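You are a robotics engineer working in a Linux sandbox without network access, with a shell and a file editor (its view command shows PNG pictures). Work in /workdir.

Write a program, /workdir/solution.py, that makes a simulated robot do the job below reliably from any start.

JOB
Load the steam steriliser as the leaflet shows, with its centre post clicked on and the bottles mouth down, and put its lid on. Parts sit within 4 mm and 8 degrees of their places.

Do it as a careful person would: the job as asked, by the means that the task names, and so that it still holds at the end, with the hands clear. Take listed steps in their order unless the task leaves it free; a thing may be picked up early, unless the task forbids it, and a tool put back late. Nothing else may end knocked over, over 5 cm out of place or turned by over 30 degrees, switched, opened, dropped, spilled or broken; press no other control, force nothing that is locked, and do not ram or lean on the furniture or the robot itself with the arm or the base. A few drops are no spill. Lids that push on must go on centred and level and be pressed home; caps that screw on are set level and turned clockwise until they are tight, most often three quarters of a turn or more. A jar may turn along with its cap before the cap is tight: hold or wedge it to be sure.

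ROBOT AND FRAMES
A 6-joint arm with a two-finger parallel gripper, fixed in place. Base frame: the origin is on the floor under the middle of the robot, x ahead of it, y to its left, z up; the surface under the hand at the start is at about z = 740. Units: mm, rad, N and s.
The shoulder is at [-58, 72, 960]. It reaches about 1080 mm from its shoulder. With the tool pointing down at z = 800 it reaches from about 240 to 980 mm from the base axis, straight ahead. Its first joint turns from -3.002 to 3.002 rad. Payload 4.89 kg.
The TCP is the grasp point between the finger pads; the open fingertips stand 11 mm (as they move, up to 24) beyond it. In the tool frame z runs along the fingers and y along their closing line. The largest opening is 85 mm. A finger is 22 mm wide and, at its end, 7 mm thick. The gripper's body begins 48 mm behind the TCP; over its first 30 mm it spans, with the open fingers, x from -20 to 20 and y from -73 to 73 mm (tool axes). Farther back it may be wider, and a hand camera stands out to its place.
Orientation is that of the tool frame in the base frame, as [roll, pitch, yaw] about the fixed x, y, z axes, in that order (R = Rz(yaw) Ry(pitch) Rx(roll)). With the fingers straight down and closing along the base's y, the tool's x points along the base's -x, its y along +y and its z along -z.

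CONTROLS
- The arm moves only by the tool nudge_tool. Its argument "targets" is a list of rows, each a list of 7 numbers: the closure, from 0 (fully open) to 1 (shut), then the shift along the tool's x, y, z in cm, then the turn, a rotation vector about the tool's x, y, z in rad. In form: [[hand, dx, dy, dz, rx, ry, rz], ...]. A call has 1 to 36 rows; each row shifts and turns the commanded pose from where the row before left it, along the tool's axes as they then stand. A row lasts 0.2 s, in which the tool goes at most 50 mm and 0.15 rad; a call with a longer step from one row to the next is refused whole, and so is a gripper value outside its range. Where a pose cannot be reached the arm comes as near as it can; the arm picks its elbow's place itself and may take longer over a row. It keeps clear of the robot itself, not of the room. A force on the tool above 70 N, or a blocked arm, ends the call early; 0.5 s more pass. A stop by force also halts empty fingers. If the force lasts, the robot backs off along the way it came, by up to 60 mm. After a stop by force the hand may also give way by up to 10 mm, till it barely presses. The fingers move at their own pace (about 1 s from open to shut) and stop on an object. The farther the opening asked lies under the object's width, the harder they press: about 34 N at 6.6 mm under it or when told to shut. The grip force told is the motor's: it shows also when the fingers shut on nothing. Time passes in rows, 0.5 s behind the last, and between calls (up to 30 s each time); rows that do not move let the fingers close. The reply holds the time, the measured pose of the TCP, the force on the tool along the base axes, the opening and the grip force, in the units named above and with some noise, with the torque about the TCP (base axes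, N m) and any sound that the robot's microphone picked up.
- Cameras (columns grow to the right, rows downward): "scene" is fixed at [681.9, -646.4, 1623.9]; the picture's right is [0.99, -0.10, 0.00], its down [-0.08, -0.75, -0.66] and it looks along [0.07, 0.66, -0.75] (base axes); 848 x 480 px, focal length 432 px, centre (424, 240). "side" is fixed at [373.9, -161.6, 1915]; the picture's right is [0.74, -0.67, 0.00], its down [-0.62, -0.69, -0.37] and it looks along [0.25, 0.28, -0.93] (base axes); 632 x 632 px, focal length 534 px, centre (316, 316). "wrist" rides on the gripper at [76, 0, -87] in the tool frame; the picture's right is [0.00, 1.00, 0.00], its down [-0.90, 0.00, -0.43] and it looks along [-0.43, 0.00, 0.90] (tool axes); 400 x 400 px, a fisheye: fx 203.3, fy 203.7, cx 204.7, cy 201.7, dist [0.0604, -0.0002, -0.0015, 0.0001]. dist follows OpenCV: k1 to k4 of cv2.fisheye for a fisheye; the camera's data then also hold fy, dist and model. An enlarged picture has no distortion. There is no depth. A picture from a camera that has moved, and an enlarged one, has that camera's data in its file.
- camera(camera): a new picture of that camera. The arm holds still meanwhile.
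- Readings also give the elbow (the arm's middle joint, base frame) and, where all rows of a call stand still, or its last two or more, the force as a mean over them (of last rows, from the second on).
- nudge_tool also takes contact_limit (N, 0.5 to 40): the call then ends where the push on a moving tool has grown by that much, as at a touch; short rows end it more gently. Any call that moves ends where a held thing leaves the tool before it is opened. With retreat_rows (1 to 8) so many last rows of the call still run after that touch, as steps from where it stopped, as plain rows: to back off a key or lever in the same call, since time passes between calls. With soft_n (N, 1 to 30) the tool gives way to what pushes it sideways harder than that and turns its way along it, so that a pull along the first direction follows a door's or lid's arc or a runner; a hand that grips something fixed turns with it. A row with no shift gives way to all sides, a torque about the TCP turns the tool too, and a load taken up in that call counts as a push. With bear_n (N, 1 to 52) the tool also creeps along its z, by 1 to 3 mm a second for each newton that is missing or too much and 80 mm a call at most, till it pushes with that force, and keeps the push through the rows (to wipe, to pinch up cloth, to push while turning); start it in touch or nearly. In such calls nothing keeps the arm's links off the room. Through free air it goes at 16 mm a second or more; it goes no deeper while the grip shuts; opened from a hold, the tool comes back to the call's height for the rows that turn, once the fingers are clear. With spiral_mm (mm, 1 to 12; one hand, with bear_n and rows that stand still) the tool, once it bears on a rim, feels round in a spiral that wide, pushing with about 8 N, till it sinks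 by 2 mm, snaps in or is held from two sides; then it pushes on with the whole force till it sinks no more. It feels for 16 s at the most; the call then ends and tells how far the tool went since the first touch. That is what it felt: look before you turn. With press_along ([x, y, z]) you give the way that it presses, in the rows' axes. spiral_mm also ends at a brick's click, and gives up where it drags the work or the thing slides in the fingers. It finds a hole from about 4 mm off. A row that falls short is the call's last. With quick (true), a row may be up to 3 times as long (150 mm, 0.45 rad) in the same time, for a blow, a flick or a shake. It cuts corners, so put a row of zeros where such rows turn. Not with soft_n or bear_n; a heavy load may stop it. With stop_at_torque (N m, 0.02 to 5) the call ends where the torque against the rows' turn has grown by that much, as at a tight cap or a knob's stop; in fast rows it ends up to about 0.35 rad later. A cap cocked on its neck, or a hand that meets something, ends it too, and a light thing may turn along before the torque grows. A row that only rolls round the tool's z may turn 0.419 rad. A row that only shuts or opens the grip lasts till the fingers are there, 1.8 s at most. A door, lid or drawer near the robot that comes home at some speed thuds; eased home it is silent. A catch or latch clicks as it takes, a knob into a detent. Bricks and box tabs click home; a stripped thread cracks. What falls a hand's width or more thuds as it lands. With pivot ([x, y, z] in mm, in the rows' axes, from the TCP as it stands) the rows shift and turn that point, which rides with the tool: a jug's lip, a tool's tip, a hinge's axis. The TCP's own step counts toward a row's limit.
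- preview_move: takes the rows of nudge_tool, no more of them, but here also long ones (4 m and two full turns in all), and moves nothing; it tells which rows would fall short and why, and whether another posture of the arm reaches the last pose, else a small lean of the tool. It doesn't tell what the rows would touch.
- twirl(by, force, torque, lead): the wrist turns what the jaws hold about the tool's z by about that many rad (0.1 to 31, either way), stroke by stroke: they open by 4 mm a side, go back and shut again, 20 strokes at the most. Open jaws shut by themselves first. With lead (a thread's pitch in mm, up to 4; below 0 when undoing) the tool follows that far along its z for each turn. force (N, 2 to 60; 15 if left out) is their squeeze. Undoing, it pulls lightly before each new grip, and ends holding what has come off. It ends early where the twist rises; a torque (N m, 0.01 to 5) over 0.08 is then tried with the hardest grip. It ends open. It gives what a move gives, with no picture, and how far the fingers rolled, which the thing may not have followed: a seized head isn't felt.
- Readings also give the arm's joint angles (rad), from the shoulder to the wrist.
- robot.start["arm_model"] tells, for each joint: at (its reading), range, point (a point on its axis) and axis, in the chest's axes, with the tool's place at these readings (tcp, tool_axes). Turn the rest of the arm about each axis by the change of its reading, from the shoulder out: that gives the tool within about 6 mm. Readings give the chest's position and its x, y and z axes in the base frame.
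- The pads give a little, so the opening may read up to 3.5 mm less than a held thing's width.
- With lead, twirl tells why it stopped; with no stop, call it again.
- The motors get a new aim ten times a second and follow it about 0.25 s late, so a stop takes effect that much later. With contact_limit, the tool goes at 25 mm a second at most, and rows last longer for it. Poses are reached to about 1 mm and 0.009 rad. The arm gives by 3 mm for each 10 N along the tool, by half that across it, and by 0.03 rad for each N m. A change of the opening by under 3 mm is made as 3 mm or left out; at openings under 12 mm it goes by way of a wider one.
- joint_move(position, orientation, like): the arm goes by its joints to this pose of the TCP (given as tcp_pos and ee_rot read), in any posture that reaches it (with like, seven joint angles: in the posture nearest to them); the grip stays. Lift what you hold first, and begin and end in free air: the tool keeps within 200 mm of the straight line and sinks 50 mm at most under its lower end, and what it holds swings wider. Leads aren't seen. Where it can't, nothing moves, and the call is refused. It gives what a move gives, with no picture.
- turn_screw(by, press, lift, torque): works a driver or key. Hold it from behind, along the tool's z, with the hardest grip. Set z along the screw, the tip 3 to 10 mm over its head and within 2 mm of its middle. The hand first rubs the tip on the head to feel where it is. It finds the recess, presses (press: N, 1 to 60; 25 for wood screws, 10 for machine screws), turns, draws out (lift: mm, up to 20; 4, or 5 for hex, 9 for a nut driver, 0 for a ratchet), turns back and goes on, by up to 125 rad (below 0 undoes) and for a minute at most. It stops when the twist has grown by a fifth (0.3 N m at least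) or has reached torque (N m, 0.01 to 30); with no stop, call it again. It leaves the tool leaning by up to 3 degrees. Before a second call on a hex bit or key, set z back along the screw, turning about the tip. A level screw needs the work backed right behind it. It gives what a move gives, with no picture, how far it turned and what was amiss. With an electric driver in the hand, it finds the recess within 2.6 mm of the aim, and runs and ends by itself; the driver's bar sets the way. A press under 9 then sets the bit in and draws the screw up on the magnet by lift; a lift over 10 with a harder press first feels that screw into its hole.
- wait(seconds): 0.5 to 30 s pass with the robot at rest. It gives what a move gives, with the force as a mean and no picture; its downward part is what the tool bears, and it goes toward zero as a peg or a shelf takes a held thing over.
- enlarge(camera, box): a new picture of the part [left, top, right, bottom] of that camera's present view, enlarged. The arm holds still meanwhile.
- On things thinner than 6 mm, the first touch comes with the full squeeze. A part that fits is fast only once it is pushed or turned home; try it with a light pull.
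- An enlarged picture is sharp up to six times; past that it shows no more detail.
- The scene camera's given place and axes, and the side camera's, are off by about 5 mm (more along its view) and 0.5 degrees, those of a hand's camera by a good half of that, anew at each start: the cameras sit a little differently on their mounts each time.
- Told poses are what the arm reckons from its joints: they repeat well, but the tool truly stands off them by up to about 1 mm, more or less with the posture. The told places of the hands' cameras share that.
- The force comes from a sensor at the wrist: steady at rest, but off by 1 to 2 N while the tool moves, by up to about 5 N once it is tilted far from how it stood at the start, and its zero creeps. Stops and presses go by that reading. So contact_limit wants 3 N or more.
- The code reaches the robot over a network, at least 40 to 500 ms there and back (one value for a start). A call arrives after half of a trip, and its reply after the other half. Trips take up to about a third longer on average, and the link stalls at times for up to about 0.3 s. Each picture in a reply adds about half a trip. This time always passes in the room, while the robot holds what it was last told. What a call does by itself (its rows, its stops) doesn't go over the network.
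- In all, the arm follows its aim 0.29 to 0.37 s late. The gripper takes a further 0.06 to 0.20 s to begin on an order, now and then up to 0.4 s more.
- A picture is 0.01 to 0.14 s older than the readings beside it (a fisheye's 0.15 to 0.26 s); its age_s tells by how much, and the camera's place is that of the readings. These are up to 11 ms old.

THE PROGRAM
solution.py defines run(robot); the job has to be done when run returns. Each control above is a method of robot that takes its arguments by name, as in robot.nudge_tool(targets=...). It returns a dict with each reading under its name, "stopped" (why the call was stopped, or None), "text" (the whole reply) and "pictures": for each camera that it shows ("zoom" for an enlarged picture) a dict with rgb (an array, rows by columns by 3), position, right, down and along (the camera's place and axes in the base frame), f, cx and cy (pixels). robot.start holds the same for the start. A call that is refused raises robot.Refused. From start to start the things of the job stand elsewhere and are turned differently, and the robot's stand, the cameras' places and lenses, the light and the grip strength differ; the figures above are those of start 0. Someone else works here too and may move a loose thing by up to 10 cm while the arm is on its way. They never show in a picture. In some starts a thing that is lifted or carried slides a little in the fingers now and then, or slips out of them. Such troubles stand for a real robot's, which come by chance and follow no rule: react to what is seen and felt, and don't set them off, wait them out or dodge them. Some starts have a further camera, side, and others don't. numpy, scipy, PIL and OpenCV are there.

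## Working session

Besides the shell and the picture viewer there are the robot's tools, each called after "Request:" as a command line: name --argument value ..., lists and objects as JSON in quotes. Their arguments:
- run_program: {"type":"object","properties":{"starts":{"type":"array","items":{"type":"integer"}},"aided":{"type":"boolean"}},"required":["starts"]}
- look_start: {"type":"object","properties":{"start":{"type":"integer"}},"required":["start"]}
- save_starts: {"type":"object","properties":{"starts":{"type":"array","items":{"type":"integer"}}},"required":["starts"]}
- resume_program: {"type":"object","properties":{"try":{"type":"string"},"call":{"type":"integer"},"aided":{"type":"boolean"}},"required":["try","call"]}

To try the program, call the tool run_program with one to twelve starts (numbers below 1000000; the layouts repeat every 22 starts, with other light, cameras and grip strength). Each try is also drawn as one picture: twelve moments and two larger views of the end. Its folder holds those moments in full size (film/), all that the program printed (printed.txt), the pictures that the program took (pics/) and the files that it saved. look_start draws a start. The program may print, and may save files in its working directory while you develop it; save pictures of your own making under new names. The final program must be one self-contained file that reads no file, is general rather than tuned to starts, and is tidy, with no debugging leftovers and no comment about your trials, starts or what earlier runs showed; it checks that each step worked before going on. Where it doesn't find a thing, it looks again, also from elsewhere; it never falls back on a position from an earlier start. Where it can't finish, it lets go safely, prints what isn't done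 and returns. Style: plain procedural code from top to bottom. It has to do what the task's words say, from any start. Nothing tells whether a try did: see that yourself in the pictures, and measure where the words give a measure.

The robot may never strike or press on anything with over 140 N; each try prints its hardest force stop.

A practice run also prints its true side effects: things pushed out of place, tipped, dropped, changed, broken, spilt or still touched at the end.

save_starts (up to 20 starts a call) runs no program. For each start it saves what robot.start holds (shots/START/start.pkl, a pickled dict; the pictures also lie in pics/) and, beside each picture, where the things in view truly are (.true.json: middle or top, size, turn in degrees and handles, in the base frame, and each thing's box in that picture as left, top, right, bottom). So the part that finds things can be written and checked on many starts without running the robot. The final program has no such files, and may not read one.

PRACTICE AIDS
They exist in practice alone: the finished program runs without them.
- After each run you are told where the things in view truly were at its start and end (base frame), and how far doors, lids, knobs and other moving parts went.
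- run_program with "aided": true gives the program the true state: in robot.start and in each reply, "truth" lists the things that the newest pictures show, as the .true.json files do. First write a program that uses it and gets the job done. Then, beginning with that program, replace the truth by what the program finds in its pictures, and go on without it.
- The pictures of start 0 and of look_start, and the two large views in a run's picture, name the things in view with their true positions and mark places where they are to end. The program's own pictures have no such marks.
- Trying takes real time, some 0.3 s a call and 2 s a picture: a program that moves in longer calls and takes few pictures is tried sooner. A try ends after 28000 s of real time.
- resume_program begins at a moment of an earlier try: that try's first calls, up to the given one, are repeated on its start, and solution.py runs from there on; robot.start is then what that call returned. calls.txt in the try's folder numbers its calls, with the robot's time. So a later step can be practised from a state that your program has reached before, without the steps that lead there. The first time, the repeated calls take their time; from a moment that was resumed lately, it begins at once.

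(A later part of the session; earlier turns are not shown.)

```bash
cd /workdir && cat src/p3.py
```

```text
# ---------------------------------------------------------------- pictures

def make_view(picture):
    """A distortion-free picture with its camera's pose, as told and as calibrated, and what the hand hides."""
    axes = Rotation.from_matrix([picture["right"], picture["down"], picture["along"]]).as_matrix()
    view = {"rgb": cv2.GaussianBlur(picture["rgb"].astype(np.float32), (0, 0), 0.7),
            "told": (np.array(picture["position"], float), axes), "f": picture["f"],
            "centre": np.array([picture["cx"], picture["cy"]]), "hidden": np.zeros(picture["rgb"].shape[:2], np.uint8)}
    view = corrected(view, world["mount error"])
    (pos, axes), gap = world["tool"], world["reply"]["finger_gap"]
    tip = fingertip(gap)
    for side in (-1, 1):
        corners = np.array([(x, side * (gap / 2 + out), tip - behind) for x in (-13, 13)
                            for out, behind in ((-1, -1.5), (9, -1.5), (33, 42), (33, 70), (-1, 70))])
        finger = np.clip(project(view, pos + corners @ axes), -4000, 4000).astype(np.int32)
        cv2.fillConvexPoly(view["hidden"], cv2.convexHull(finger), 1)
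    return view


def look(point, radius):
    """An enlarged picture of the wrist camera that shows a ball of this radius round a point."""
    lens, (pos, axes), (eye, camera) = world["lens"], world["tool"], world["mount"]
    ray = camera @ (axes @ (point - pos) - eye)
    angle = np.arctan2(np.hypot(*ray[:2]), ray[2])
    centre = [lens["cx"], lens["cy"]] + lens["f"] * angle * (1 + lens["dist"][0] * angle ** 2) * unit(ray[:2])
    half = np.clip(lens["f"] * np.arcsin(min(radius / np.linalg.norm(ray), 1)), 34, 130)
    centre = np.clip(centre, half + 10, 390 - half)
    box = [int(side) for side in (*(centre - half), *(centre + half))]
    return make_view(world["robot"].enlarge(camera="wrist", box=box)["pictures"]["zoom"])


def corrected(view, error):
    eye, axes = view["told"]
    return {**view, "eye": eye + error[3:] @ axes, "axes": Rotation.from_rotvec(error[:3]).as_matrix() @ axes}


def project(view, points):
    local = (points - view["eye"]) @ view["axes"].T
    return view["centre"] + view["f"] * local[..., :2] / np.maximum(local[..., 2:], 1)


def on_level(view, pixels, z):
    """Where the rays through pixels meet the height z."""
    flat = (np.asarray(pixels, float) - view["centre"]) / view["f"]
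    rays = np.concatenate([flat, np.ones_like(flat[..., :1])], -1) @ view["axes"]
    return view["eye"] + rays * (z - view["eye"][2]) / np.minimum(rays[..., 2:], -1e-3)


def in_picture(view, pixels):
    return ((pixels > 2) & (pixels < np.array(view["rgb"].shape[1::-1]) - 3)).all(-1)


def sample(image, pixels):
    grid = pixels.reshape(-1, pixels.shape[-2], 2).astype(np.float32)
    values = cv2.remap(image, grid[..., 0], grid[..., 1], cv2.INTER_LINEAR, borderMode=cv2.BORDER_REPLICATE)
    return values.reshape(pixels.shape[:-1] + image.shape[2:])


def shade(rgb, colour):
    """How much of a colour the pixels hold."""
    r, g, b = np.moveaxis(rgb, -1, 0)
    if colour == "teal":
        return np.minimum(g, b) - r
    if colour == "green":
        return g - np.maximum(r, b)
    if colour == "yellow":
        return np.minimum(r, g) - b
    if colour == "purple":
        return np.minimum(r, b) - g
    return np.minimum(np.minimum(r, g), b)


def tint(rgb, colour):
    """The same, free of brightness."""
    return shade(rgb, colour) / (rgb.max(-1) + 15)


def from_above(view, centre, z, half, step):
    """The picture as laid out on the height z, and the place of each of its pixels."""
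    ticks = np.arange(-half, half + step / 2, step)
    x, y = np.meshgrid(centre[0] + ticks, centre[1] + ticks)
    places = np.stack([x, y, np.full_like(x, z)], -1)
    pixels = project(view, places)
    return sample(view["rgb"], pixels), places, in_picture(view, pixels)


def outline(name, pos, axis, eye):
    """Points on the outer outline of a round piece as seen from eye, and their normals."""
    profile = PROFILE[name]
    size = max(2 * profile[:, 0].max(), np.ptp(profile[:, 1]))
    spacing = size / 40
    height = (eye - pos) @ axis
    toward = eye - pos - height * axis + 1e-6
    away = np.linalg.norm(toward)
    frame = np.array([toward / away, np.cross(axis, toward / away), axis])
    step = np.diff(profile, axis=0)
    normal = unit(np.c_[step[:, 1], -step[:, 0]])
    level = normal[:, 1] * height - (normal * profile[:-1]).sum(1)
    found = []
    for i in range(len(step)):
        if abs(level[i]) < abs(normal[i, 0] * away):
            angle = np.arccos(-level[i] / (normal[i, 0] * away))
            count = int(np.linalg.norm(step[i]) / spacing) + 1
            found += [(side * angle, *(profile[i] + step[i] * (k + 0.5) / count), *normal[i])
                      for k in range(count) for side in (-1, 1)]
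        if i and step[i - 1, 0] * step[i, 1] > step[i - 1, 1] * step[i, 0]:
            angles = np.linspace(0, 2 * np.pi, 2 * int(np.pi * profile[i, 0] / spacing) + 4, endpoint=False)
            below, above = (normal[j, 0] * away * np.cos(angles) + level[j] for j in (i - 1, i))
            found += [(angle, *profile[i], *(abs(b) * normal[i - 1] + abs(a) * normal[i]))
                      for angle, a, b in zip(angles, below, above) if a * b < 0]
    angle, r, z, outward, upward = np.array(found).T
    points = r[:, None] * heading(angle) + z[:, None] * UP
    normals = unit(outward[:, None] * heading(angle) + upward[:, None] * UP)
    sight = unit([away, 0, height] - points)[:, None] * np.linspace(-size, size, 100)[:, None]
    sight += (points + 0.3 * normals)[:, None]
    outer = ~within(profile, np.hypot(sight[..., 0], sight[..., 1]), sight[..., 2]).any(1)
    return pos + points[outer] @ frame, normals[outer] @ frame


def masked(view, things):
    """The view with these things counted as hiding what lies behind them."""
    hidden = view["hidden"].copy()
    for thing in things:
        for name, pos in solids(thing):
            rim = project(view, outline(name, pos, thing["axis"], view["eye"])[0])
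            cv2.fillConvexPoly(hidden, cv2.convexHull(np.clip(rim, -4000, 4000).astype(np.int32)), 1)
    return {**view, "hidden": hidden}


def shows(view, points):
    """Which points are in the picture and not hidden."""
    pixels = project(view, points)
    return in_picture(view, pixels) & (sample(view["hidden"], pixels) == 0)


def edges_near(view, image, points, normals, reach):
    """For each outline point: the image normal, the way in pixels to the best edge, its step."""
    pixels = project(view, points)
    outward = unit(project(view, points + 0.5 * normals) - pixels)
    ticks = np.arange(-reach - 1.5, reach + 1.6, 0.5)
    values = sample(image, pixels[:, None] + outward[:, None] * ticks[:, None])
    steps, ticks = values[:, :-4] - values[:, 4:], ticks[2:-2]
    best = 1 + np.argmax((steps * np.exp(-0.5 * (ticks / reach) ** 2))[:, 1:-1], 1)
    before, peak, after = (steps[np.arange(len(best)), best + k] for k in (-1, 0, 1))
    offset = ticks[best] + np.clip(0.25 * (before - after) / np.minimum(before - 2 * peak + after, -1e-6), -1, 1)
    return outward, offset, peak


def fit_outline(view, thing, freedoms, pivot):
    """Fit a thing's outline to a view.

    Each freedom is (shift, turn, range): a way in which the thing may be off, about the
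    pivot, and by how much. Returns the fitted thing with its "support", the share of its
    visible outline that lies on an edge, and "seen", the share that is visible.
    """
    name = SHOWS.get(thing["kind"], thing["kind"])
    image = shade(view["rgb"], COLOUR[thing["kind"]])
    pos, axis = thing["pos"], thing["axis"]
    shifts, turns, ranges = (np.array(column, float) for column in zip(*freedoms))
    total = np.zeros(len(ranges))
    scale = view["f"] / np.linalg.norm(pos + axis * PROFILE[name][:, 1].mean() - view["eye"])
    fine = max(1.2, 0.5 * scale)
    for reach in (0, 0, 3 * fine, 2 * fine, 1.5 * fine, None):
        points, normals = outline(name, pos, axis, view["eye"])
        visible = shows(view, points)
        if visible.sum() < 15:
            return {**thing, "support": 0.0, "seen": 0.0}
        points, normals = points[visible], normals[visible]
        motions = shifts[:, None] + np.cross(turns[:, None], points - pivot)
        outward, offset, strength = edges_near(view, image, points, normals, reach or 2 * fine)
        if reach is None:
            break
        if reach == 0:
            span = ranges / 4 if total.any() else ranges
            change = best_overlay(view, image, points, outward, motions, span, scale) + 1e-9
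        else:
            slopes = ((project(view, points + 1e-3 * motions) - project(view, points)) * outward).sum(2).T * 1e3
            trust = np.clip(strength / (0.6 * np.percentile(strength, 75) + 1e-6), 0, 1)
            change = np.zeros(len(ranges))
            for _ in range(5):
                weight = trust / (1 + ((offset - slopes @ change) / (0.4 * reach)) ** 2) ** 2 / fine ** 2
                change = np.linalg.solve(slopes.T * weight @ slopes + np.diag(20 / ranges ** 2),
                                         slopes.T @ (weight * offset) - 20 * total / ranges ** 2)
        total += change
        turn = Rotation.from_rotvec(change @ turns)
        pos, axis = pivot + turn.apply(pos - pivot) + change @ shifts, turn.apply(axis)
        pivot = pivot + change @ shifts
    light = np.median(sample(view["rgb"], project(view, points)).max(1))
    on_edge = (np.abs(offset) < fine) & (strength > max(0.03 * light, 0.12 * np.percentile(strength, 75)))
    return {**thing, "pos": pos, "axis": axis, "support": float(on_edge.mean()), "seen": float(visible.mean())}


def best_overlay(view, image, points, outward, motions, span, scale):
    """The mix of motions, tried on a grid, that lays most outline points on edges."""
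    ticks = np.linspace(-1, 1, (21, 21, 11, 7, 5)[len(span) - 1])
    grid = np.array(list(itertools.product(ticks, repeat=len(span)))) * span
    width = max(1.2, 0.6 * scale * span[0] * (ticks[1] - ticks[0]))
    pixels = project(view, points + np.einsum("gk,kpx->gpx", grid, motions))
    steps = sample(image, pixels - width * outward) - sample(image, pixels + width * outward)
    score = np.tanh(steps / (0.3 * np.percentile(np.abs(steps), 95) + 1)).mean(1)
    return grid[np.argmax(score - 0.02 * ((grid / span) ** 2).sum(1))]


def fit_on_table(view, thing, reach):
    """Fit a thing that rests on a level and may be off by reach; one that lies may be turned too."""
    freedoms = [((1, 0, 0), (0, 0, 0), reach), ((0, 1, 0), (0, 0, 0), reach)]
    if abs(thing["axis"][2]) < 0.98:
        freedoms.append(((0, 0, 0), UP, reach / 60))
    return fit_outline(view, thing, freedoms, middle_of(thing))


def middle_of(thing):
    name = SHOWS.get(thing["kind"], thing["kind"])
    return thing["pos"] + thing["axis"] * (PROFILE[name][0, 1] + PROFILE[name][-1, 1]) / 2


# ---------------------------------------------------------------- the trays and their holes

def hole_places(view, tray):
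    """The places of the small round spots on a tray's plate."""
    image, places, seen = from_above(view, tray["pos"], tray["pos"][2] + PLATE, 110, 0.5)
    radius = np.hypot(*np.mgrid[-10:11, -10:11]) * 0.5
    disc, rim = (mask.astype(np.float32) / mask.sum() for mask in (radius < 2.2, (radius > 3.4) & (radius < 4.6)))
    around = cv2.filter2D(image, -1, rim)
    spread = np.sqrt(np.maximum(cv2.filter2D(image ** 2, -1, rim) - around ** 2, 0).sum(2))
    contrast = np.linalg.norm(cv2.filter2D(image, -1, disc) - around, axis=2)
    score = (contrast - 1.5 * spread) * (tint(around, "teal") > 0.12) * seen
    peaks = (score > 0.06 * around.max(2) + 2) & (score == cv2.dilate(score, np.ones((11, 11), np.uint8)))
    found = []
    for row, col in np.argwhere(peaks[10:-10, 10:-10]) + 10:
        patch = np.s_[row - 10:row + 11, col - 10:col + 11]
        weight = np.linalg.norm(image[patch] - around[row, col], axis=2) / contrast[row, col]
        weight = np.clip(weight - 0.3, 0, 0.4) * (radius < 3.8)
        found.append((places[patch] * weight[..., None]).sum((0, 1)) / weight.sum())
    return np.array(found).reshape(-1, 3)


def tray_holes(pos, yaw):
    return pos + Rotation.from_rotvec(yaw * UP).apply(HOLES)


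def fit_holes(view, tray, reach):
    """Fit a tray's place, and its yaw to the nearest sixth of a turn, to its holes; None if too few show."""
    spots = hole_places(view, tray)
    if len(spots) < 5:
        return None
    best = (0, None, None)
    for yaw in tray.get("yaw", 0.0) + np.radians(np.arange(-30, 30, 1.5)):
        centres = (spots[:, None] - tray_holes(np.zeros(3), yaw)).reshape(-1, 3)[:, :2]
        centres = centres[np.linalg.norm(centres - tray["pos"][:2], axis=1) < reach]
        if len(centres):
            votes = np.exp(-((centres[:, None] - centres) ** 2).sum(2) / 3).sum(1)
            votes -= 0.5 * abs(yaw - tray.get("yaw", yaw))
            if votes.max() > best[0]:
                best = (votes.max(), np.r_[centres[votes.argmax()], tray["pos"][2]], yaw)
    votes, pos, yaw = best
    if votes < 4:
        return None
    for gate in (2.5, 1.5, 1.2):
        distance = np.linalg.norm(spots[:, None] - tray_holes(pos, yaw), axis=2)
        matched = distance.min(1) < gate
        if matched.sum() < 5:
            return None
        index, points = distance.argmin(1)[matched], spots[matched]
        model, seen = (p[:, 0] + 1j * p[:, 1] for p in (HOLES[index], points))
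        yaw += wrap(np.angle(((seen - seen.mean()) * (model - model.mean()).conj()).sum()) - yaw)
        centre = seen.mean() - model.mean() * np.exp(1j * yaw)
        pos = np.array([centre.real, centre.imag, pos[2]])
    return {**tray, "pos": pos, "yaw": yaw, "holes": (index, project(view, points))}


def station_match(view, tray):
    """How well the rims of a bare tray's stations lie on edges."""
    rims = {"peg": [(7, 46)], "mound": [(18, 16)], "plinth": [(18.5, 20)],
            "socket": [(13, 11), (16, 11)], "boss": [(9, 18.5)]}
    image = np.log(view["rgb"].mean(2) + 10)
    around = heading(np.linspace(0, 2 * np.pi, 40, endpoint=False))
    scores = []
    for name, pos in solids(tray)[2:]:
        for r, z in rims[name]:
            inner, outer = (sample(image, project(view, pos + z * UP + (r + d) * around)) for d in (-0.8, 0.8))
            scores.append(np.minimum(np.abs(inner - outer), 0.1).mean())
    return np.mean(scores)


def fit_bare_tray(view, tray, reach):
    """Fit a tray with nothing on it, and tell the rack from the deck and which way it is turned."""
    found = fit_holes(view, {key: tray[key] for key in ("kind", "pos", "axis")}, reach)
    if found is None or len(found["holes"][0]) < 10:
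        return None
    choices = [{**found, "kind": kind, "yaw": found["yaw"] + k * np.pi / 3}
               for kind, turns in (("rack", 2), ("deck", 6)) for k in range(turns)]
    return fit_holes(view, max(choices, key=lambda choice: station_match(view, choice)), 3)


# ---------------------------------------------------------------- finding things

def disc(diameter):
    side = int(max(diameter, 1)) | 1
    return cv2.getStructuringElement(cv2.MORPH_ELLIPSE, (side, side))


def upright(kind, x, y, z=TABLE):
    return {"kind": kind, "pos": np.array([x, y, z], float), "axis": UP}


def blob_guesses(view, kind):
    """Rough places for upright things of a kind, from patches of their colour and size."""
    name = SHOWS.get(kind, kind)
    width = 2 * PROFILE[name][:, 0].max()
    z = TABLE + PROFILE[name][[0, -1], 1].mean() * (2.5 if kind == "base" else 1)
    scale = view["f"] / np.linalg.norm(on_level(view, (200, 200), z) - view["eye"])
    if COLOUR[kind] == "white":
        grey = shade(view["rgb"], "white")
        masks = [cv2.morphologyEx(binary_fill_holes(grey > level).astype(np.uint8), cv2.MORPH_OPEN,
                                  disc(0.55 * width * scale)) for level in np.geomspace(25, 200, 10)]
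    else:
        strength = tint(view["rgb"], COLOUR[kind])
        floor = {"teal": 0.15, "green": 0.08, "yellow": 0.16, "purple": 0.06}[COLOUR[kind]]
        masks = [(strength > floor * factor).astype(np.uint8) for factor in (1, 1.7)]
    guesses = []
    for mask in masks:
        for contour in cv2.findContours(mask, cv2.RETR_EXTERNAL, cv2.CHAIN_APPROX_NONE)[0]:
            if len(contour) < 12:
                continue
            shape = cv2.moments(cv2.convexHull(on_level(view, contour[:, 0], z)[:, :2].astype(np.float32)))
            if 0.4 < shape["m00"] / (np.pi * width ** 2 / 4) < (3.5 if kind == "lid" else 2.4):
                guess = upright(kind, shape["m10"] / shape["m00"], shape["m01"] / shape["m00"])
                if all(level_distance(guess["pos"], other["pos"]) > 8 for other in guesses):
                    guesses.append(guess)
    return guesses


def post_guesses(view):
    """Rough places for the lying post, from bright bars that are dark on both sides."""
    image, places, seen = from_above(view, on_level(view, (200, 200), TABLE), TABLE + 15, 450, 3)
    grey = np.log(shade(image, "white") + 10)
    along, across = np.meshgrid(np.linspace(-45, 45, 7), (-21, 0, 21))
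    rows, cols = np.nonzero(seen & (grey > cv2.blur(grey, (21, 21)) + 0.25))
    if not len(rows):
        return []
    angles = np.radians(np.arange(0, 180, 6))
    scores = []
    for angle in angles:
        offsets = (along.reshape(-1, 1) * heading(angle) + across.reshape(-1, 1) * heading(angle + np.pi / 2))[:, :2] / 3
        values = sample(grey, np.c_[cols, rows][None] + offsets[:, None]).reshape(3, 7, -1)
        scores.append(np.sort(values[1] - np.maximum(values[0], values[2]), 0)[:4].mean(0))
    scores = np.array(scores)
    guesses = []
    while scores.max() > 0.4 and len(guesses) < 12:
        turn, spot = np.unravel_index(scores.argmax(), scores.shape)
        centre = places[rows[spot], cols[spot]]
        for axis in (heading(angles[turn]), -heading(angles[turn])):
            guesses += [{"kind": "post", "pos": centre + UP - axis * length, "axis": unit(axis - 0.009 * UP)}
                        for length in (55, 75, 95)]
        scores[:, np.linalg.norm(places[rows, cols] - centre, axis=1) < 80] = 0
    return guesses


def looks_right(view, thing):
    """Whether the colours inside a fitted outline are those of its kind."""
    kind = thing["kind"]
    points, _ = outline(SHOWS.get(kind, kind), thing["pos"], thing["axis"], view["eye"])
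    rim, centre = project(view, points), project(view, middle_of(thing))
    inside = sample(view["rgb"], np.concatenate([centre + (rim - centre) * k for k in (0.85, 0.7, 0.5)]))
    outside = sample(view["rgb"], centre + (rim - centre) * 1.25)
    strength = np.percentile(tint(inside, COLOUR[kind]), 70)
    if COLOUR[kind] == "white":
        brighter = np.median(shade(inside, "white")) / np.median(shade(outside, "white") + 1)
        neutral = max(np.median(tint(inside, colour)) for colour in ("green", "teal", "purple")) < 0.06
        return neutral and brighter > (1.1 if kind == "bottle" else 1.5)
    if COLOUR[kind] == "green":
        top = project(view, thing["pos"] + 20 * thing["axis"])[None]
        hollow = sample(view["rgb"], top)[0, 1] < 0.6 * np.percentile(inside[:, 1], 70)
        return strength > 0.1 and hollow == (kind == "ring")
    if COLOUR[kind] == "yellow":
        return strength > 0.14 and (strength > 0.34) == (kind == "soother")
    return strength > (0.15 if COLOUR[kind] == "teal" else 0.06)


def sightings(view, kind):
    """The things of a kind that a view shows."""
    found = []
    for guess in post_guesses(view) if kind == "post" else blob_guesses(view, kind):
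        if np.linalg.norm(guess["pos"][:2]) > 1400:
            continue
        thing = fit_on_table(view, guess, 15)
        if thing["support"] > 0.6 and thing["seen"] > 0.6 and looks_right(view, thing):
            found.append({**thing, "view": view})
    found.sort(key=lambda thing: -thing["support"])
    return [thing for i, thing in enumerate(found)
            if all(level_distance(middle_of(thing), middle_of(other)) > 35 for other in found[:i])]


def find_leaflet(views, base):
    """The middle of the leaflet's lower edge and the direction behind it; None if it doesn't show."""
    width = np.linspace(-1, 1, 15)[:, None] * (LEAFLET_HALF_WIDTH - 8)
    slope = unit([0, LEAFLET_DEPTH, LEAFLET_HEIGHT])
    across = np.array([1.0, 0, 0])
    rim = [width * across] + [side * LEAFLET_HALF_WIDTH * across + np.linspace(15, 100, 4)[:, None] * slope for side in (-1, 1)]
    inward = np.repeat([slope, across, -across], [len(part) for part in rim], 0)
    rim = np.concatenate(rim)
    greys = [np.log(cv2.dilate(shade(view["rgb"], "white"), disc(3)) + 10) for view in views]
    best, spans = np.r_[base["pos"][:2], np.arctan2(base["pos"][1], base["pos"][0])], np.array([600, 600, 1.5])
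    for counts, margin in (((41, 41, 31), 25), ((11, 11, 11), 8), ((9, 9, 9), 4)):
        grid = best + np.array(list(itertools.product(*(np.linspace(-1, 1, n) for n in counts)))) * spans
        grid = grid[((grid[:, :2] - base["pos"][:2]) * heading(grid[:, 2])[:, :2]).sum(1) > 100]
        back = heading(grid[:, 2])
        frames = np.stack([np.cross(back, UP), back, np.broadcast_to(UP, back.shape)], 1)
        foot = np.c_[grid[:, :2], np.full(len(grid), TABLE)][:, None]
        inner, outer = (foot + (rim + side * margin * inward) @ frames for side in (1, -1))
        total, count = 0, 1e-3
        for view, grey in zip(views, greys):
            a, b = project(view, inner), project(view, outer)
            seen = in_picture(view, a) & in_picture(view, b)
            total, count = total + np.clip(sample(grey, a) - sample(grey, b), -0.7, 0.7) * seen, count + seen
        score = (total / count).mean(1)
        best, spans = grid[score.argmax()], 3 * spans / (np.array(counts) - 1)
    return (np.r_[best[:2], TABLE], heading(best[2])) if score.max() > 0.35 else None


def recognise(views, kinds):
    """The things of these kinds that the views show, the surest first."""
    groups = []
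    for kind, view in itertools.product(kinds, views):
        for thing in sightings(view, kind):
            if world["leaflet"] and leaflet_distance(middle_of(thing)[None])[0] < 0:
                continue
            thing["weight"] = (thing["support"] - 0.5) ** 2 * thing["seen"] * 500 / np.linalg.norm(thing["pos"] - view["eye"])
            for group in groups:
                if group[0]["kind"] == kind and level_distance(middle_of(group[0]), middle_of(thing)) < 30:
                    group.append(thing)
                    break
            else:
                groups.append([thing])
    groups.sort(key=lambda group: -sum(thing["weight"] for thing in group))
    return [max(group, key=lambda thing: thing["weight"]) for group in groups]
```

```bash
cd /workdir && cat src/p4.py src/dev_tail.py build.py ed.py kv.py
```

```text
# ---------------------------------------------------------------- the map of the table

# Rings of wide pictures: distance from the robot, tilt of the hand, bearings about the base in degrees
SURVEYS = (((430, -0.15, (-25, 15, 55)), (540, 0.0, (50, 20, -10, -35)), (680, 0.3, (-38, -15, 8, 31, 54))),
           ((600, 0.15, (68, 42, 18, -3, -25, -48)), (460, -0.05, (-40, -5, 35, 72))),
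           ((700, 0.45, (-50, -27, -4, 20, 43, 66)), (430, -0.3, (80, 35, -5, -45))))
SURVEY_HEIGHT = 1230.0


def known(kind):
    return next(thing for thing in world["things"] if thing["kind"] == kind)


def others(thing):
    return [other for other in world["things"] if other is not thing]


def survey_pose(distance, angle, tilt):
    return within_reach(hand_pose(np.r_[SHOULDER[:2], SURVEY_HEIGHT] + distance * heading(angle), angle, tilt))


def rough_bearing():
    """The direction in which the scene camera shows the teal trays."""
    for attempt in range(3):
        picture = world["robot"].camera(camera="scene")["pictures"]["scene"]
        view = {"eye": np.array(picture["position"]), "f": picture["f"], "centre": np.array([picture["cx"], picture["cy"]]),
                "axes": np.array([picture["right"], picture["down"], picture["along"]])}
        rgb = cv2.blur(picture["rgb"].astype(np.float32), (3, 3))
        teal = (tint(rgb, "teal") > 0.2) & (np.abs(rgb[..., 1] - rgb[..., 2]) < 0.22 * rgb.max(2))
        places = on_level(view, np.argwhere(cv2.erode(teal.astype(np.uint8), disc(7)))[:, ::-1], TABLE + 10)
        places = places[(np.linalg.norm(places - SHOULDER, axis=1) < 1000) & (places[:, 0] > -100)]
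        if len(places) > 100:
            return np.percentile(bearing(places), (5, 95)).mean()
        travel(survey_pose(450, 1.0 - attempt, 0))
    return bearing(world["pose"])


def wide_view():
    return make_view(world["robot"].enlarge(camera="wrist", box=[100, 70, 310, 280])["pictures"]["zoom"])


def survey(rings, middle):
    views = []
    for distance, tilt, angles in rings:
        for angle in middle + np.radians(angles):
            travel(survey_pose(distance, angle, tilt))
            views.append(wide_view())
            keep("survey", views[-1])  #dev
    return views


def add_things(views, kind, count):
    """Put things of a kind that the views show on the map, till it has so many."""
    for thing in recognise(views, [kind]):
        apart = all(level_distance(middle_of(thing), middle_of(other)) > max(30, PROFILE[other["kind"]][:, 0].max())
                    for other in world["things"])
        if apart and number_of(kind) < count:
            world["things"].append(thing)


def number_of(kind):
    return sum(thing["kind"] == kind for thing in world["things"])


def map_table():
    """Find the leaflet and all the parts. Both trays count as racks until they are seen from close by."""
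    wanted = {**COUNT, "rack": 2, "deck": 0}
    middle, views = rough_bearing(), []
    for rings in SURVEYS:
        views += survey(rings, middle)
        world["things"] = []
        add_things(views, "base", 1)
        if world["things"]:
            middle = bearing(known("base")["pos"])
            world["leaflet"] = find_leaflet(views, known("base"))
        for kind, count in wanted.items():
            if number_of(kind) < count:
                add_things(views, kind, count)
        missing = [kind for kind, count in wanted.items() if number_of(kind) < count]
        log("missing", missing, world["leaflet"])  #dev
        if not missing and world["leaflet"]:
            return
    if "base" in missing or "rack" in missing:
        raise Trouble("the base or a tray can't be found")


def viewpoint(point, height, turn=0.0):
    """A pose about so high over a point, with the yaw about so far off its bearing."""
    turns = np.linspace(-2.6, 2.6, 27)
    poses = np.array([within_reach(hand_pose(point + (height + more) * UP, bearing(point) + yaw))
                      for more in (0, 50, 100, 160) for yaw in turns])
    cost = awkwardness([poses], world["reply"]["finger_gap"], world["things"])
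    return poses[np.argmin(10 * cost + np.abs(poses[:, 3] - bearing(point) - turn) + poses[:, 2] / 60)]


def inspect_tray(tray):
    """Tell from close by which tray this is, where exactly, and how it is turned."""
    for height, turn in ((130, 0.0), (180, 1.5), (110, -1.5)):
        travel(viewpoint(tray["pos"], height, turn))
        view = look(tray["pos"], 125)
        found = fit_bare_tray(view, tray, 25)
        keep("tray", view, found)  #dev
        if found:
            tray.update(found)
            return
    raise Trouble("a tray isn't where it was")


def calibrate(tray):
    """Find how the wrist camera sits on its mount, from a tray's holes as seen from all sides."""
    shots = []
    for height, turn in ((200, -0.8), (100, -2.3), (90, 0.0), (110, 2.3), (220, 1.2)):
        travel(viewpoint(tray["pos"], height, turn))
        view = look(tray["pos"], 115)
        found = fit_holes(view, tray, 12)
        if found:
            shots.append((view, *found["holes"]))
    if len(shots) < 4:
        raise Trouble("the tray's holes don't show")

    def misfit(values):
        holes = tray_holes(np.r_[values[6:8], TABLE], values[8])
        errors = [project(corrected(view, values[:6]), holes[index]) - pixels for view, index, pixels in shots]
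        return np.r_[np.concatenate(errors).ravel(), values[:3] / 0.02, values[3:6] / 10]

    fit = least_squares(misfit, np.r_[world["mount error"], tray["pos"][:2], tray["yaw"]], loss="soft_l1", f_scale=0.5)
    log("calibration", fit.x.round(4), np.median(np.abs(fit.fun)).round(2), [len(s[1]) for s in shots])  #dev
    if np.percentile(np.abs(fit.fun), 85) > 1.0:
        raise Trouble("the pictures of the tray don't agree")
    world["mount error"] = fit.x[:6]
    for thing in world["things"]:
        if "yaw" not in thing:
            thing.update(fit_on_table(corrected(thing["view"], fit.x[:6]), thing, 10))
    tray.update(pos=np.r_[fit.x[6:8], TABLE], yaw=fit.x[8])


def find_again(thing):
    """Look for a thing that isn't where the map has it, first round that place and then all over the table."""
    kind, place = thing["kind"], thing["pos"]
    world["things"] = others(thing)
    sought = "rack" if kind == "deck" else kind
    count, views = number_of(sought) + 1, []
    for stage in range(2 + len(SURVEYS)):
        if stage < 2:
            top = middle_of(thing)
            travel(viewpoint(np.r_[top[:2], TABLE] - 60 * heading(bearing(top)), 320, 1.2 * stage))
            views.append(look(top, 210))
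            keep("search", views[-1])  #dev
        else:
            views += survey(SURVEYS[stage - 2], bearing(place if kind == "base" else known("base")["pos"]))
        add_things(views, sought, count)
        if number_of(sought) == count:
            if sought == "rack":
                inspect_tray(world["things"][-1])
            log("found again", kind, place.round(), world["things"][-1]["pos"].round())  #dev
            return
    raise Trouble(f"the {kind} can't be found")


# ---------------------------------------------------------------- choosing grips

# How high on a standing part the fingertips grip, how wide it is there, and how hard it is squeezed
GRIP = {"rack": (8, 19.4, 20), "deck": (8.5, 26, 20), "lid": (187, 33.2, 20), "post": (60, 22, 20),
        "cover": (8, 53.4, 7), "bottle": (72, 53.6, 7), "teat": (4, 29.2, 4), "ring": (2.5, 53, 7),
        "cup": (8, 35.3, 6), "soother": (13.5, 23, 7)}
# What a part goes on, how high on it, and from how much higher it is lowered
SEAT = {"rack": ("base", 50, 30), "post": ("rack", 4, 38), "cover": ("rack", 4, 26), "bottle": ("rack", 4, 58),
        "deck": ("rack", 116, 55), "teat": ("deck", 18.5, 28), "ring": ("deck", 4, 65), "cup": ("deck", 4, 30),
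        "soother": ("deck", 4, 24), "lid": ("base", 52, 190)}
APPROACH = 65.0
MARGIN = 13.0  # by which the fingers open wider than a part


def grip_pose(thing, yaw, tilt, roll, along):
    """The pose in which the pads lie on both sides of a thing's axis; a lying thing is taken so far along it."""
    height, width, _ = GRIP[thing["kind"]]
    pose = hand_pose(np.zeros(3), yaw, tilt, roll)
    axes = hand_axes(pose)
    corner = np.abs(axes[:2, 2]) @ [FINGER_HALF_WIDTH, width / 2 + 13]
    if thing["axis"][2] > 0.9:
        across, depth = 5.5 * np.clip(tilt / 0.4, -1, 1), 3.0
        anchor = thing["pos"] + thing["axis"] * (height + corner - across * np.sin(tilt) + depth * np.cos(tilt))
    else:
        anchor = thing["pos"] + thing["axis"] * along
        across, depth = 0.0, max((anchor[2] - TABLE - 2.5 - corner) / -axes[2, 2], 2.5)
    pose[:3] = anchor - [across, 0, fingertip(width) - depth] @ axes
    return pose


def seat_of(kind, angle):
    carrier, height, _ = SEAT[kind]
    return (known(carrier)["pos"] if angle is None else station(known(carrier), angle)) + height * UP


def seating_pose(held, seat, yaw):
    """The pose that stands the held thing upright on a seat."""
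    pose = hand_pose(seat, yaw, np.arctan2(-held["axis"][0], -held["axis"][2]))
    pose[:3] -= held["pos"] @ hand_axes(pose)
    return pose


def best_seating(held, seat, things):
    """The roomiest way to set the held thing on a seat: cost and pose."""
    kind, ahead = held["kind"], bearing(seat)
    yaws = ahead + np.radians(np.arange(-195, 196, 7.5))
    if kind == "deck":
        turn = known("rack")["yaw"] - in_room(held, seat, hand_axes(seating_pose(held, seat, 0.0)))["yaw"]
        yaws = ahead + wrap(turn - ahead, 2 * np.pi / 3) + np.arange(-1, 2) * 2 * np.pi / 3
    poses = np.array([seating_pose(held, seat, yaw) for yaw in yaws])
    stops = [poses, raised(poses, 20), raised(poses, SEAT[kind][2]), backed(poses, 30), backed(poses, APPROACH)]
    cost = awkwardness(stops, GRIP[kind][1] + 10, things) + 0.05 * np.abs(yaws - ahead)
    return cost.min(), poses[cost.argmin()]


def grip_choices(thing, to_seat):
    """Ways to grip a thing, the plainest first: cost, yaws, and the tilt, roll and place along it."""
    ahead = bearing(thing["pos"])
    if thing["axis"][2] > 0.9:
        yaws = ahead + np.radians(np.arange(-195, 196, 15))
        return [(3 * size, yaws, (tilt, 0, 0)) for size in np.arange(0, 1.25, 0.15) for tilt in {size, -size}]
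    yaws = ahead + wrap(np.arctan2(*thing["axis"][1::-1]) - ahead) + np.pi * np.arange(-2, 3)
    leans = np.arange(0, 0.8, 0.15) if to_seat else np.arange(-0.9, 0.8, 0.15)
    choices = [(abs(lean - 0.75 * to_seat) + 4 * abs(roll) + abs(along - 68) / 40, yaws[(side + 1) // 2::2], (side * lean, roll, along))
               for lean in leans for side in (-1, 1) for roll in (0, -0.2, 0.2, -0.4, 0.4) for along in (68, 50, 88)
               if along < 80 or lean < 0.35]
    return sorted(choices, key=lambda choice: choice[0])


def best_grip(thing, seat):
    """The grip that is roomiest both on the table and at the seat, if one is given: cost, and yaw, tilt, roll, place."""
    best = (np.inf, None)
    for price, yaws, rest in grip_choices(thing, seat is not None):
        if price >= best[0]:
            break
        poses = np.array([grip_pose(thing, yaw, *rest) for yaw in yaws])
        stops = [poses, backed(poses, 30), backed(poses, APPROACH), raised(poses, 30)]
        cost = awkwardness(stops, GRIP[thing["kind"]][1] + MARGIN, world["things"])
        cost += price + 0.05 * np.abs(yaws - bearing(thing["pos"]))
        total, pose = cost.min(), poses[cost.argmin()]
        if total < best[0] and seat is not None:
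            total += best_seating(in_tool(thing, pose[:3], hand_axes(pose)), seat, others(thing))[0]
        if total < best[0]:
            best = (total, (pose[3], *rest))
    return best


# ---------------------------------------------------------------- picking up and setting down

def size_of(thing):
    profile = PROFILE[SHOWS.get(thing["kind"], thing["kind"])]
    return np.hypot(profile[:, 0].max(), np.ptp(profile[:, 1]) / 2)


def sight(thing, reach):
    """A thing fitted to a fresh picture; None if it isn't within reach of its place."""
    view = look(middle_of(thing), size_of(thing) + 2 * reach + 5)
    if "yaw" in thing:
        found = fit_holes(view, thing, reach)
        keep("sight", view, found)  #dev
        return found
    found = fit_on_table(view, thing, reach)
    keep("sight", view, found)  #dev
    log("  sight", thing["kind"], (found["pos"] - thing["pos"]).round(1), round(found["support"], 2), round(found["seen"], 2))  #dev
    return found if found["support"] > 0.55 and found["seen"] > 0.3 else None


def pick_up(thing, grip):
    kind = thing["kind"]
    _, width, squeeze = GRIP[kind]
    set_gap(width + MARGIN)
    travel(backed(grip_pose(thing, *grip), APPROACH))
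    found = sight(thing, 8)
    if not found:
        follow(straight(world["pose"], raised(world["pose"], 20), 10))
        find_again(thing)
        raise Trouble(f"the {kind} had been moved")
    turn = wrap(np.arctan2(*found["axis"][1::-1]) - np.arctan2(*thing["axis"][1::-1])) if thing["axis"][2] < 0.9 else 0
    thing.update(found)
    check(thing)  #dev
    pose = grip_pose(thing, grip[0] + turn, *grip[1:])
    shift(backed(pose, APPROACH - 15))
    if feel(pose) > 1.5:
        shift(backed(pose, APPROACH))
        raise Trouble(f"the fingers met something beside the {kind}")
    shift(pose)
    gap = set_gap(max(width - squeeze, 0))
    log("  gripped", kind, gap, world["reply"]["finger_force"], world["reply"]["force"])  #dev
    if not width - 5.5 < gap < width + 3 or world["reply"]["finger_force"] < 3:
        set_gap(width + MARGIN)
        shift(backed(pose, APPROACH))
        raise Trouble(f"the fingers missed the {kind}")
    world["held"], world["things"] = in_tool(thing, *world["tool"]), others(thing)
    world["taken at"] = world["pose"]
    keep("gripped", look(middle_of(thing), size_of(thing) + 12), thing)  #dev
    shift(raised(pose, 30), 6)


def check_grip(view=None):
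    """Fit the held thing to a picture, since it may have slid in the fingers."""
    pos, axes = world["tool"]
    thing = in_room(world["held"], pos, axes)
    view = view or look(middle_of(thing), size_of(thing) + 12)
    pads = pos + axes[2] * (fingertip(world["reply"]["finger_gap"]) - 8)
    still = np.zeros(3)
    near = fit_outline(view, thing, [(axes[0], still, 2.5), (axes[1], still, 2.5)], pads)
    free = fit_outline(view, thing, [(axes[0], still, 6), (axes[2], still, 8), (still, axes[1], 0.2), (axes[1], still, 1)], pads)
    keep("held", view, near)  #dev
    for f in (near, free): log("  held", thing["kind"], (axes @ (f["pos"] - thing["pos"])).round(1), np.cross(thing["axis"], f["axis"]) @ axes[1] // 0.001, round(f["support"], 2), round(f["seen"], 2))  #dev
    check(thing)  #dev


def check_carrier(kind):
    """Fit the tray that the held thing goes on; all that is on it moves along."""
    tray = known(SEAT[kind][0])
    if "yaw" in tray and kind != "deck":
        view = look(tray["pos"], 110)
        found = fit_holes(view, tray, 8)
        keep("carrier", view, found)  #dev
        if found:
            log("  carrier", (found["pos"] - tray["pos"]).round(1), round(found["yaw"] - tray["yaw"], 3), len(found["holes"][0]))  #dev
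            tray.update(found)


def let_go():
    """Open the fingers and draw them back; the thing as it was left."""
    thing = in_room(world["held"], *world["tool"])
    set_gap(GRIP[thing["kind"]][1] + 10)
    world["things"].append(thing)
    world["held"] = None
    shift(backed(world["pose"], APPROACH), 8)
    return thing


def press(force, depth):
    """Push down up to a force, by so much at most or till something clicks, and ease off; whether it clicked."""
    start, rest, axes = world["pose"][2], send([[0] * 6] * 3)["mean force"][2], world["tool"][1]
    clicked, push = False, 0
    for _ in range(20):
        reply = send([[*axes @ UP * -0.2, 0, 0, 0]] + [[0] * 6] * 3)
        clicked, push = "click" in reply["text"], reply["mean force"][2] - rest
        log("   press", round(world["pose"][2] - start, 1), round(push, 1))  #dev
        if clicked or push > force or start - world["pose"][2] > depth or reply["stopped"]:
            break
    send([[*axes @ UP * max(push, 0) / 25, 0, 0, 0]] + [[0] * 6] * 2)
    world["aim"] = world["tool"]
    return clicked


def set_down(angle):
    kind = world["held"]["kind"]
    _, pose = best_seating(world["held"], seat_of(kind, angle), world["things"])
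    check_grip()
    travel(raised(pose, SEAT[kind][2]))
    check_grip()
    check_carrier(kind)
    pose = seating_pose(world["held"], seat_of(kind, angle), pose[3])
    shift(raised(pose, SEAT[kind][2] - 6))
    short = feel(raised(pose, -4)) - 4
    log("  short", round(short, 1), (world["pose"] - pose).round(2))  #dev
    clicked = kind in ("post", "lid") and press(22, 4)
    thing = let_go()
    thing.update(axis=UP, placed=True)
    thing["pos"][2] = seat_of(kind, angle)[2]
    found = sight(thing, 5)
    if found:
        thing.update(found)
    log("  placed", kind, (thing["pos"] - seat_of(kind, angle)).round(1))  #dev
    check(thing)  #dev
    if kind == "post" and not clicked:
        set_gap(0)
        top = hand_pose(thing["pos"] + (155 + fingertip(0)) * UP, bearing(thing["pos"]))
        travel(raised(top, 25))
        log("  top", feel(raised(top, -5)) - 5, press(45, 5))  #dev
        shift(raised(top, 25))


def lay_aside():
    """Put the held thing down as it lay before, at a roomy place from which it can be loaded."""
    held, taken, plans = world["held"], world["taken at"], []
    for spot, yaw in itertools.product(world["spots"], np.radians(np.arange(-150, 151, 30))):
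        pose = np.r_[spot[:2], taken[2], bearing(spot) + yaw, taken[4:]]
        pose[:2] -= (middle_of(held) @ hand_axes(pose))[:2]
        thing = in_room(held, pose[:3], hand_axes(pose))
        if free_space(surface_points(thing) + 30 * UP, world["things"]).min() > 12:
            cost = awkwardness([pose[None], raised(pose, 30)[None], backed(pose, APPROACH)[None]], GRIP[held["kind"]][1] + 10, world["things"])[0]
            if cost < np.inf:
                plans.append((cost + best_grip(thing, seat_of(held["kind"], None))[0], pose))
    pose = min(plans, key=lambda plan: plan[0])[1]
    travel(raised(pose, 25))
    feel(raised(pose, -2))
    let_go()


def inspect_base():
    base = known("base")
    travel(viewpoint(base["pos"] + 76 * heading(bearing(base["pos"])), 260))
    found = sight(base, 8)
    if not found:
        find_again(base)
        raise Trouble("the base had been moved")
    base.update(found)
    check(base)  #dev


def load(kind, angle):
    for attempt in range(5):
        try:
            if kind == "rack":
                inspect_base()
            loose = [thing for thing in world["things"] if thing["kind"] == kind and "placed" not in thing]
            plans = [(*best_grip(thing, seat_of(kind, angle)), thing) for thing in loose]
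            cost, pose, thing = min(plans, key=lambda plan: plan[0])
            log(kind, angle, "cost", round(cost, 1), pose is not None and np.round(pose, 2), world["reply"]["t"])  #dev
            direct = pose is not None and (kind != "post" or cost < 3 or attempt > 0)
            if not direct:
                pose = best_grip(thing, None)[1]
            if pose is None:
                raise Trouble(f"no grip fits the {kind}")
            pick_up(thing, pose)
            if direct:
                return set_down(angle)
            lay_aside()
        except Trouble as trouble:
            print(trouble)
            if world["held"]:
                thing = in_room(world["held"], *world["tool"])
                log("LOST?", thing["pos"].round(), send([[0] * 6] * 5)["finger_gap"], world["reply"]["finger_force"])  #dev
                world["held"] = None
                set_gap(OPEN)
                shift(within_reach(raised(world["pose"], 60)))
                thing["pos"][2] = TABLE
                world["things"].append(thing)
                find_again(thing)
    raise Trouble(f"the {kind} isn't loaded")


STEPS = ([("rack", None), ("post", None)] + [("cover", angle) for angle in STATIONS["rack"]["mound"]]
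         + [("bottle", angle) for angle in STATIONS["rack"]["peg"]] + [("deck", None)]
         + [(kind, angle) for kind in ("teat", "ring") for angle in STATIONS["deck"]["plinth"]]
         + [("cup", angle) for angle in STATIONS["deck"]["boss"]]
         + [("soother", angle) for angle in STATIONS["deck"]["socket"]] + [("lid", None)])


def run(robot):
    lens = robot.start["pictures"]["wrist"]
    world.update({"robot": robot, "lens": lens, "closure": 0.0, "held": None, "things": [], "leaflet": None,
                  "mount error": np.zeros(6)})
    take_reading(robot.start)
    pos, axes = world["aim"] = world["tool"]
    world["mount"] = axes @ (lens["position"] - pos), np.array([lens["right"], lens["down"], lens["along"]]) @ axes.T
    try:
        map_table()
        for tray in [thing for thing in world["things"] if thing["kind"] == "rack"]:
            inspect_tray(tray)
        for attempt in range(3):
            try:
                calibrate(known("rack"))
                break
            except Trouble as trouble:
                print(trouble)
                find_again(known("rack"))
        world["spots"] = [known("rack")["pos"].copy()]
        for kind, angle in STEPS:
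            load(kind, angle)
        travel(raised(world["pose"], 60))
    except Trouble as trouble:
        print("Not done:", trouble)


import pickle, traceback, time
KEPT = []
TRUTH = {}
def log(*a): print(*a)
def notes(r):
    usual = ("t:", "tcp_pos", "ee_rot", "force:", "mean force", "moment", "finger_", "joint angles", "elbow", "joints allow", "chest")
    extra = [l for l in r["text"].splitlines() if not l.startswith(usual)]
    extra = [l.split("; the commanded")[0] for l in extra if "as much as was asked" not in l]
    if extra: print("  NOTE", r["t"], "; ".join(extra)[:160])
def keep(tag, view, thing=None):
    v = {**view, "rgb": cv2.imencode(".png", view["rgb"].round().astype(np.uint8))[1]}
    strip = lambda t: t and {k: x for k, x in t.items() if k != "view"}
    KEPT.append({"tag": tag, "view": v, "thing": strip(thing), "t": world["reply"]["t"], "tool": world["tool"], "gap": world["reply"]["finger_gap"],
                 "held": strip(world["held"]), "things": [strip(t) for t in world["things"]], "truth": TRUTH.get("now"), "leaflet": world["leaflet"], "step": TRUTH.get("step")})
def check(thing):
    t = TRUTH.get("now")
    if not t: return
    c = thing["pos"] + thing["axis"] * max(PROFILE[n][:, 1].max() for n, _ in solids({**thing, **({"yaw": 0} if thing["kind"] in STATIONS else {})})) / 2
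    m = [x for x in t if x["name"].split()[-1] == thing["kind"]]
    if m:
        x = min(m, key=lambda x: np.linalg.norm(np.array(x["centre"]) - c))
        print("  truth-err", thing["kind"], (c - x["centre"]).round(1), x.get("size"))
class Spy:
    def __init__(self, robot): self.r, self.start, self.Refused = robot, robot.start, robot.Refused
    def __getattr__(self, name):
        def call(**k):
            out = getattr(self.r, name)(**k)
            if "pictures" in out and out["pictures"] and "truth" in out:
                t = out["truth"]; TRUTH["now"] = t["things"] if isinstance(t, dict) else t
            return out
        return call
_run = run
def run(robot):
    np.set_printoptions(suppress=True, linewidth=200)
    import builtins, io
    buf = io.StringIO(); real = builtins.print
    globals()["print"] = lambda *a, **k: real(*a, file=buf)
    try:
        _run(Spy(robot))
    except Exception:
        print("CRASH", traceback.format_exc())
    finally:
        print("cpu", round(time.process_time()), "t", world["reply"]["t"])
        pickle.dump(KEPT, open("kept.pkl", "wb"))
        open("log.txt", "w").write(buf.getvalue())
        real("\n".join(l[:150] for l in buf.getvalue().splitlines() if l.startswith(("the ", "no ", "Not", "CRASH", "a tray", "cpu")))[-400:])
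import sys
s=''.join(open(f'/workdir/src/p{i}.py').read() for i in (1,2,3,4))
if 'final' in sys.argv:
    s=''.join(l for l in s.splitlines(True) if not l.rstrip().endswith('#dev'))
else:
    s+=open('/workdir/src/dev_tail.py').read()
open('/workdir/solution.py','w').write(s); compile(s,'solution.py','exec'); print(len(s.splitlines()),'lines')
def sub(f,a,b,n=1):
    s=open(f).read(); assert a in s,(f,a); open(f,'w').write(s.replace(a,b) if n==0 else s.replace(a,b,n))
def between(f,a,b,new):
    s=open(f).read(); i=s.index(a); j=s.index(b,i) if b else len(s); open(f,'w').write(s[:i]+new+s[j:])
p1,p2,p3,p4=(f'/workdir/src/p{i}.py' for i in (1,2,3,4))
# view kept pictures: python3 kv.py rundir tag[:kind] cols size [slice]
exec(open('/workdir/solution.py').read())
import sys
from mont import mont
np.set_printoptions(suppress=True, linewidth=200)
def loadk(d):
    K=pickle.load(open(d+'/kept.pkl','rb'))
    for k in K: k['view']['rgb']=cv2.imdecode(k['view']['rgb'],1).astype(np.float32)
    return K
def draw(k,things=None,S=1):
    v=k['view']; im=cv2.resize(v['rgb'].astype(np.uint8),None,fx=S,fy=S)[...,::-1].copy()
    for t,col in zip(things or [k['thing']],((0,0,255),(0,255,255),(255,0,255))):
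        if t is None: continue
        if 'holes' in t and k['tag'] in('carrier','tray'): pts=t['holes'][1]
        else:
            P=outline(SHOWS.get(t['kind'],t['kind']),t['pos'],t['axis'],v['eye'])[0]; pts=project(v,P[shows(v,P)]) if shows(v,P).any() else []
        for p in pts: cv2.circle(im,tuple(int(round((a+.5)*S-.5)) for a in p),1,col,-1)
    cv2.putText(im,f"{k['tag']} {k['t']:.0f}",(3,14),0,0.5,(255,255,0),1)
    return im
if __name__=='__main__':
    K=loadk(sys.argv[1]); tags=sys.argv[2].split(',')
    sel=[k for k in K if any(k['tag']==t.split(':')[0] and (':' not in t or (k['thing'] or {}).get('kind')==t.split(':')[1]) for t in tags)]
    if len(sys.argv)>5: sel=eval('sel['+sys.argv[5]+']') if ':' in sys.argv[5] else [sel[i] for i in eval(sys.argv[5])]
    mont([draw(k) for k in sel],'tmp/s.png',int(sys.argv[3]),int(sys.argv[4]))
```

```bash
cd /workdir && ls . runs runs/010_start5 runs/010_start5/film | head -120; cat mont.py; cat runs/010_start5/log.txt | grep -v "truth-err\|held \|sight\|press" | cut -c1-170 | head -90
```

```text
.:
build.py
cal0.npy
dev.py
ed.py
exp_lib.py
geo0.pkl
kv.py
mont.py
overview.txt
pics
runs
shots
solution.py
src
start0
t1.py
t10.py
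t11.py
t12.py
t2.py
t3.py
t4.py
t5.py
t6.py
t7.py
t8.py
t9.py
tmp
vis0.py

runs:
003_start0
004_start0
005_start0
006_start0
007_start1
007_start13
007_start16
007_start3
007_start5
007_start7
008_start1
008_start3
009_start1
010_start0
010_start10
010_start2
010_start3
010_start4
010_start5
010_start6
010_start7
010_start8
010_start9

runs/010_start5:
calls.txt
film
film.png
kept.pkl
log.txt
pics
printed.txt
solution.py

runs/010_start5/film:
00_0s.png
01_21s.png
02_79s.png
03_118s.png
04_155s.png
05_203s.png
06_241s.png
07_299s.png
08_384s.png
09_489s.png
10_610s.png
11_752s.png
import sys, cv2, numpy as np
def mont(files, out, cols=3, size=None):
    ims=[cv2.imread(f) if isinstance(f,str) else f for f in files]
    if size: ims=[cv2.resize(i,(size,int(size*i.shape[0]/i.shape[1])),interpolation=cv2.INTER_AREA if size<i.shape[1] else cv2.INTER_CUBIC) for i in ims]
    h=max(i.shape[0] for i in ims); w=max(i.shape[1] for i in ims)
    rows=(len(ims)+cols-1)//cols
    M=np.zeros((rows*h,cols*w,3),np.uint8)
    for k,i in enumerate(ims):
        M[k//cols*h:k//cols*h+i.shape[0],k%cols*w:k%cols*w+i.shape[1]]=i
    cv2.imwrite(out,M)
if __name__=="__main__":
    mont(sys.argv[4:],sys.argv[1],int(sys.argv[2]),int(sys.argv[3]) or None)
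missing [] (array([772.28179196, 346.65600594, 740.        ]), array([0.72874013, 0.68479035, 0.        ]))
calibration [ -0.0059  -0.0005  -0.0039   0.4458   0.9984   6.1722 341.4078 271.1614   1.5481] 0.13 [17, 11, 9, 11, 21]
rack None cost 0.0 [0.77 0.   0.   0.  ] 130.7
  gripped rack 17.7 36.1 [-0.5, -1.1, 2.1]
the hand was stopped
LOST? [356. 269. 845.] 0.0 28.7
found again rack [356. 269. 740.] [341. 269. 740.]
rack None cost 0.0 [0.76 0.   0.   0.  ] 172.3
  gripped rack 17.7 36.0 [-0.6, -0.6, 1.1]
  short 0.2 [-0.83 -0.26  0.1  -0.    0.    0.  ]
  placed rack [-0.7  0.   0. ]
post None cost 1.0 [-0.71 -0.75 -0.2  68.  ] 207.2
  gripped post 21.6 35.7 [-2.0, 0.0, -0.2]
  carrier [0.  0.4 0. ] -0.001 21
  short 0.4 [ 0.5  -0.12  0.39  0.    0.    0.  ]
  NOTE 248.6 None | heard: snap
  placed post [0.9 1.4 0. ]
  top -1.1704133870705369 False
miss [-0.155 -0.032 -2.4    0.    -0.002 -0.002]
cover 30 cost 0.6 [1.17 0.15 0.   0.  ] 288.8
  gripped cover 49.2 13.7 [0.2, -0.3, 0.5]
  carrier [0.2 0.  0. ] 0.002 8
  short 0.2 [-0.11  0.39  0.2  -0.    0.01 -0.  ]
  placed cover [-0.6  0.5  0. ]
cover 150 cost 0.5 [0.82 0.15 0.   0.  ] 331.1
  gripped cover 50.1 12.4 [-0.2, -0.5, -0.1]
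  carrier [-0.3  0.7  0. ] 0.004 8
  short -0.3 [ 0.35 -0.65 -0.4   0.   -0.    0.  ]
  placed cover [-2.  -0.8  0. ]
cover 270 cost 0.6 [1.19 0.15 0.   0.  ] 377.3
  gripped cover 49.2 10.8 [-0.4, -0.2, 0.9]
  carrier [-0.5 -0.2  0. ] 0.001 8
  short 0.3 [-0.27  0.44  0.3   0.   -0.    0.01]
  placed cover [ 0.8 -0.2  0. ]
bottle 90 cost 0.2 [0.92 0.   0.   0.  ] 419.5
  gripped bottle 51.6 21.6 [-0.4, 0.6, -0.1]
  carrier [ 0.3 -0.1  0. ] -0.001 11
  short -0.0 [ 0.27 -0.71 -0.1  -0.   -0.   -0.  ]
  placed bottle [ 0.5 -0.6  0. ]
bottle 210 cost 0.2 [0.71 0.   0.   0.  ] 462.3
  gripped bottle 51.9 20.0 [0.6, 0.2, -0.1]
  carrier [-0.1  0.5  0. ] 0.003 9
  short -0.0 [-0.   -0.64 -0.1   0.   -0.   -0.  ]
  placed bottle [ 0.3 -0.6  0. ]
bottle 330 cost 0.2 [1. 0. 0. 0.] 502.4
  gripped bottle 51.6 21.4 [0.4, -1.0, 2.6]
the hand was stopped
LOST? [466. 624. 932.] 46.8 0.0
found again bottle [466. 624. 740.] [394. 703. 740.]
bottle 330 cost 0.2 [1.13 0.   0.   0.  ] 589.2
the bottle can't be found
CRASH Traceback (most recent call last):
  File "solution.py", line 1355, in run
    _run(Spy(robot))
    ~~~~^^^^^^^^^^^^
  File "solution.py", line 1311, in run
    load(kind, angle)
    ~~~~^^^^^^^^^^^^^
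  File "solution.py", line 1259, in load
    cost, pose, thing = min(plans, key=lambda plan: plan[0])
                        ~~~^^^^^^^^^^^^^^^^^^^^^^^^^^^^^^^^^
ValueError: min() iterable argument is empty

cpu 66 t 752.1
```

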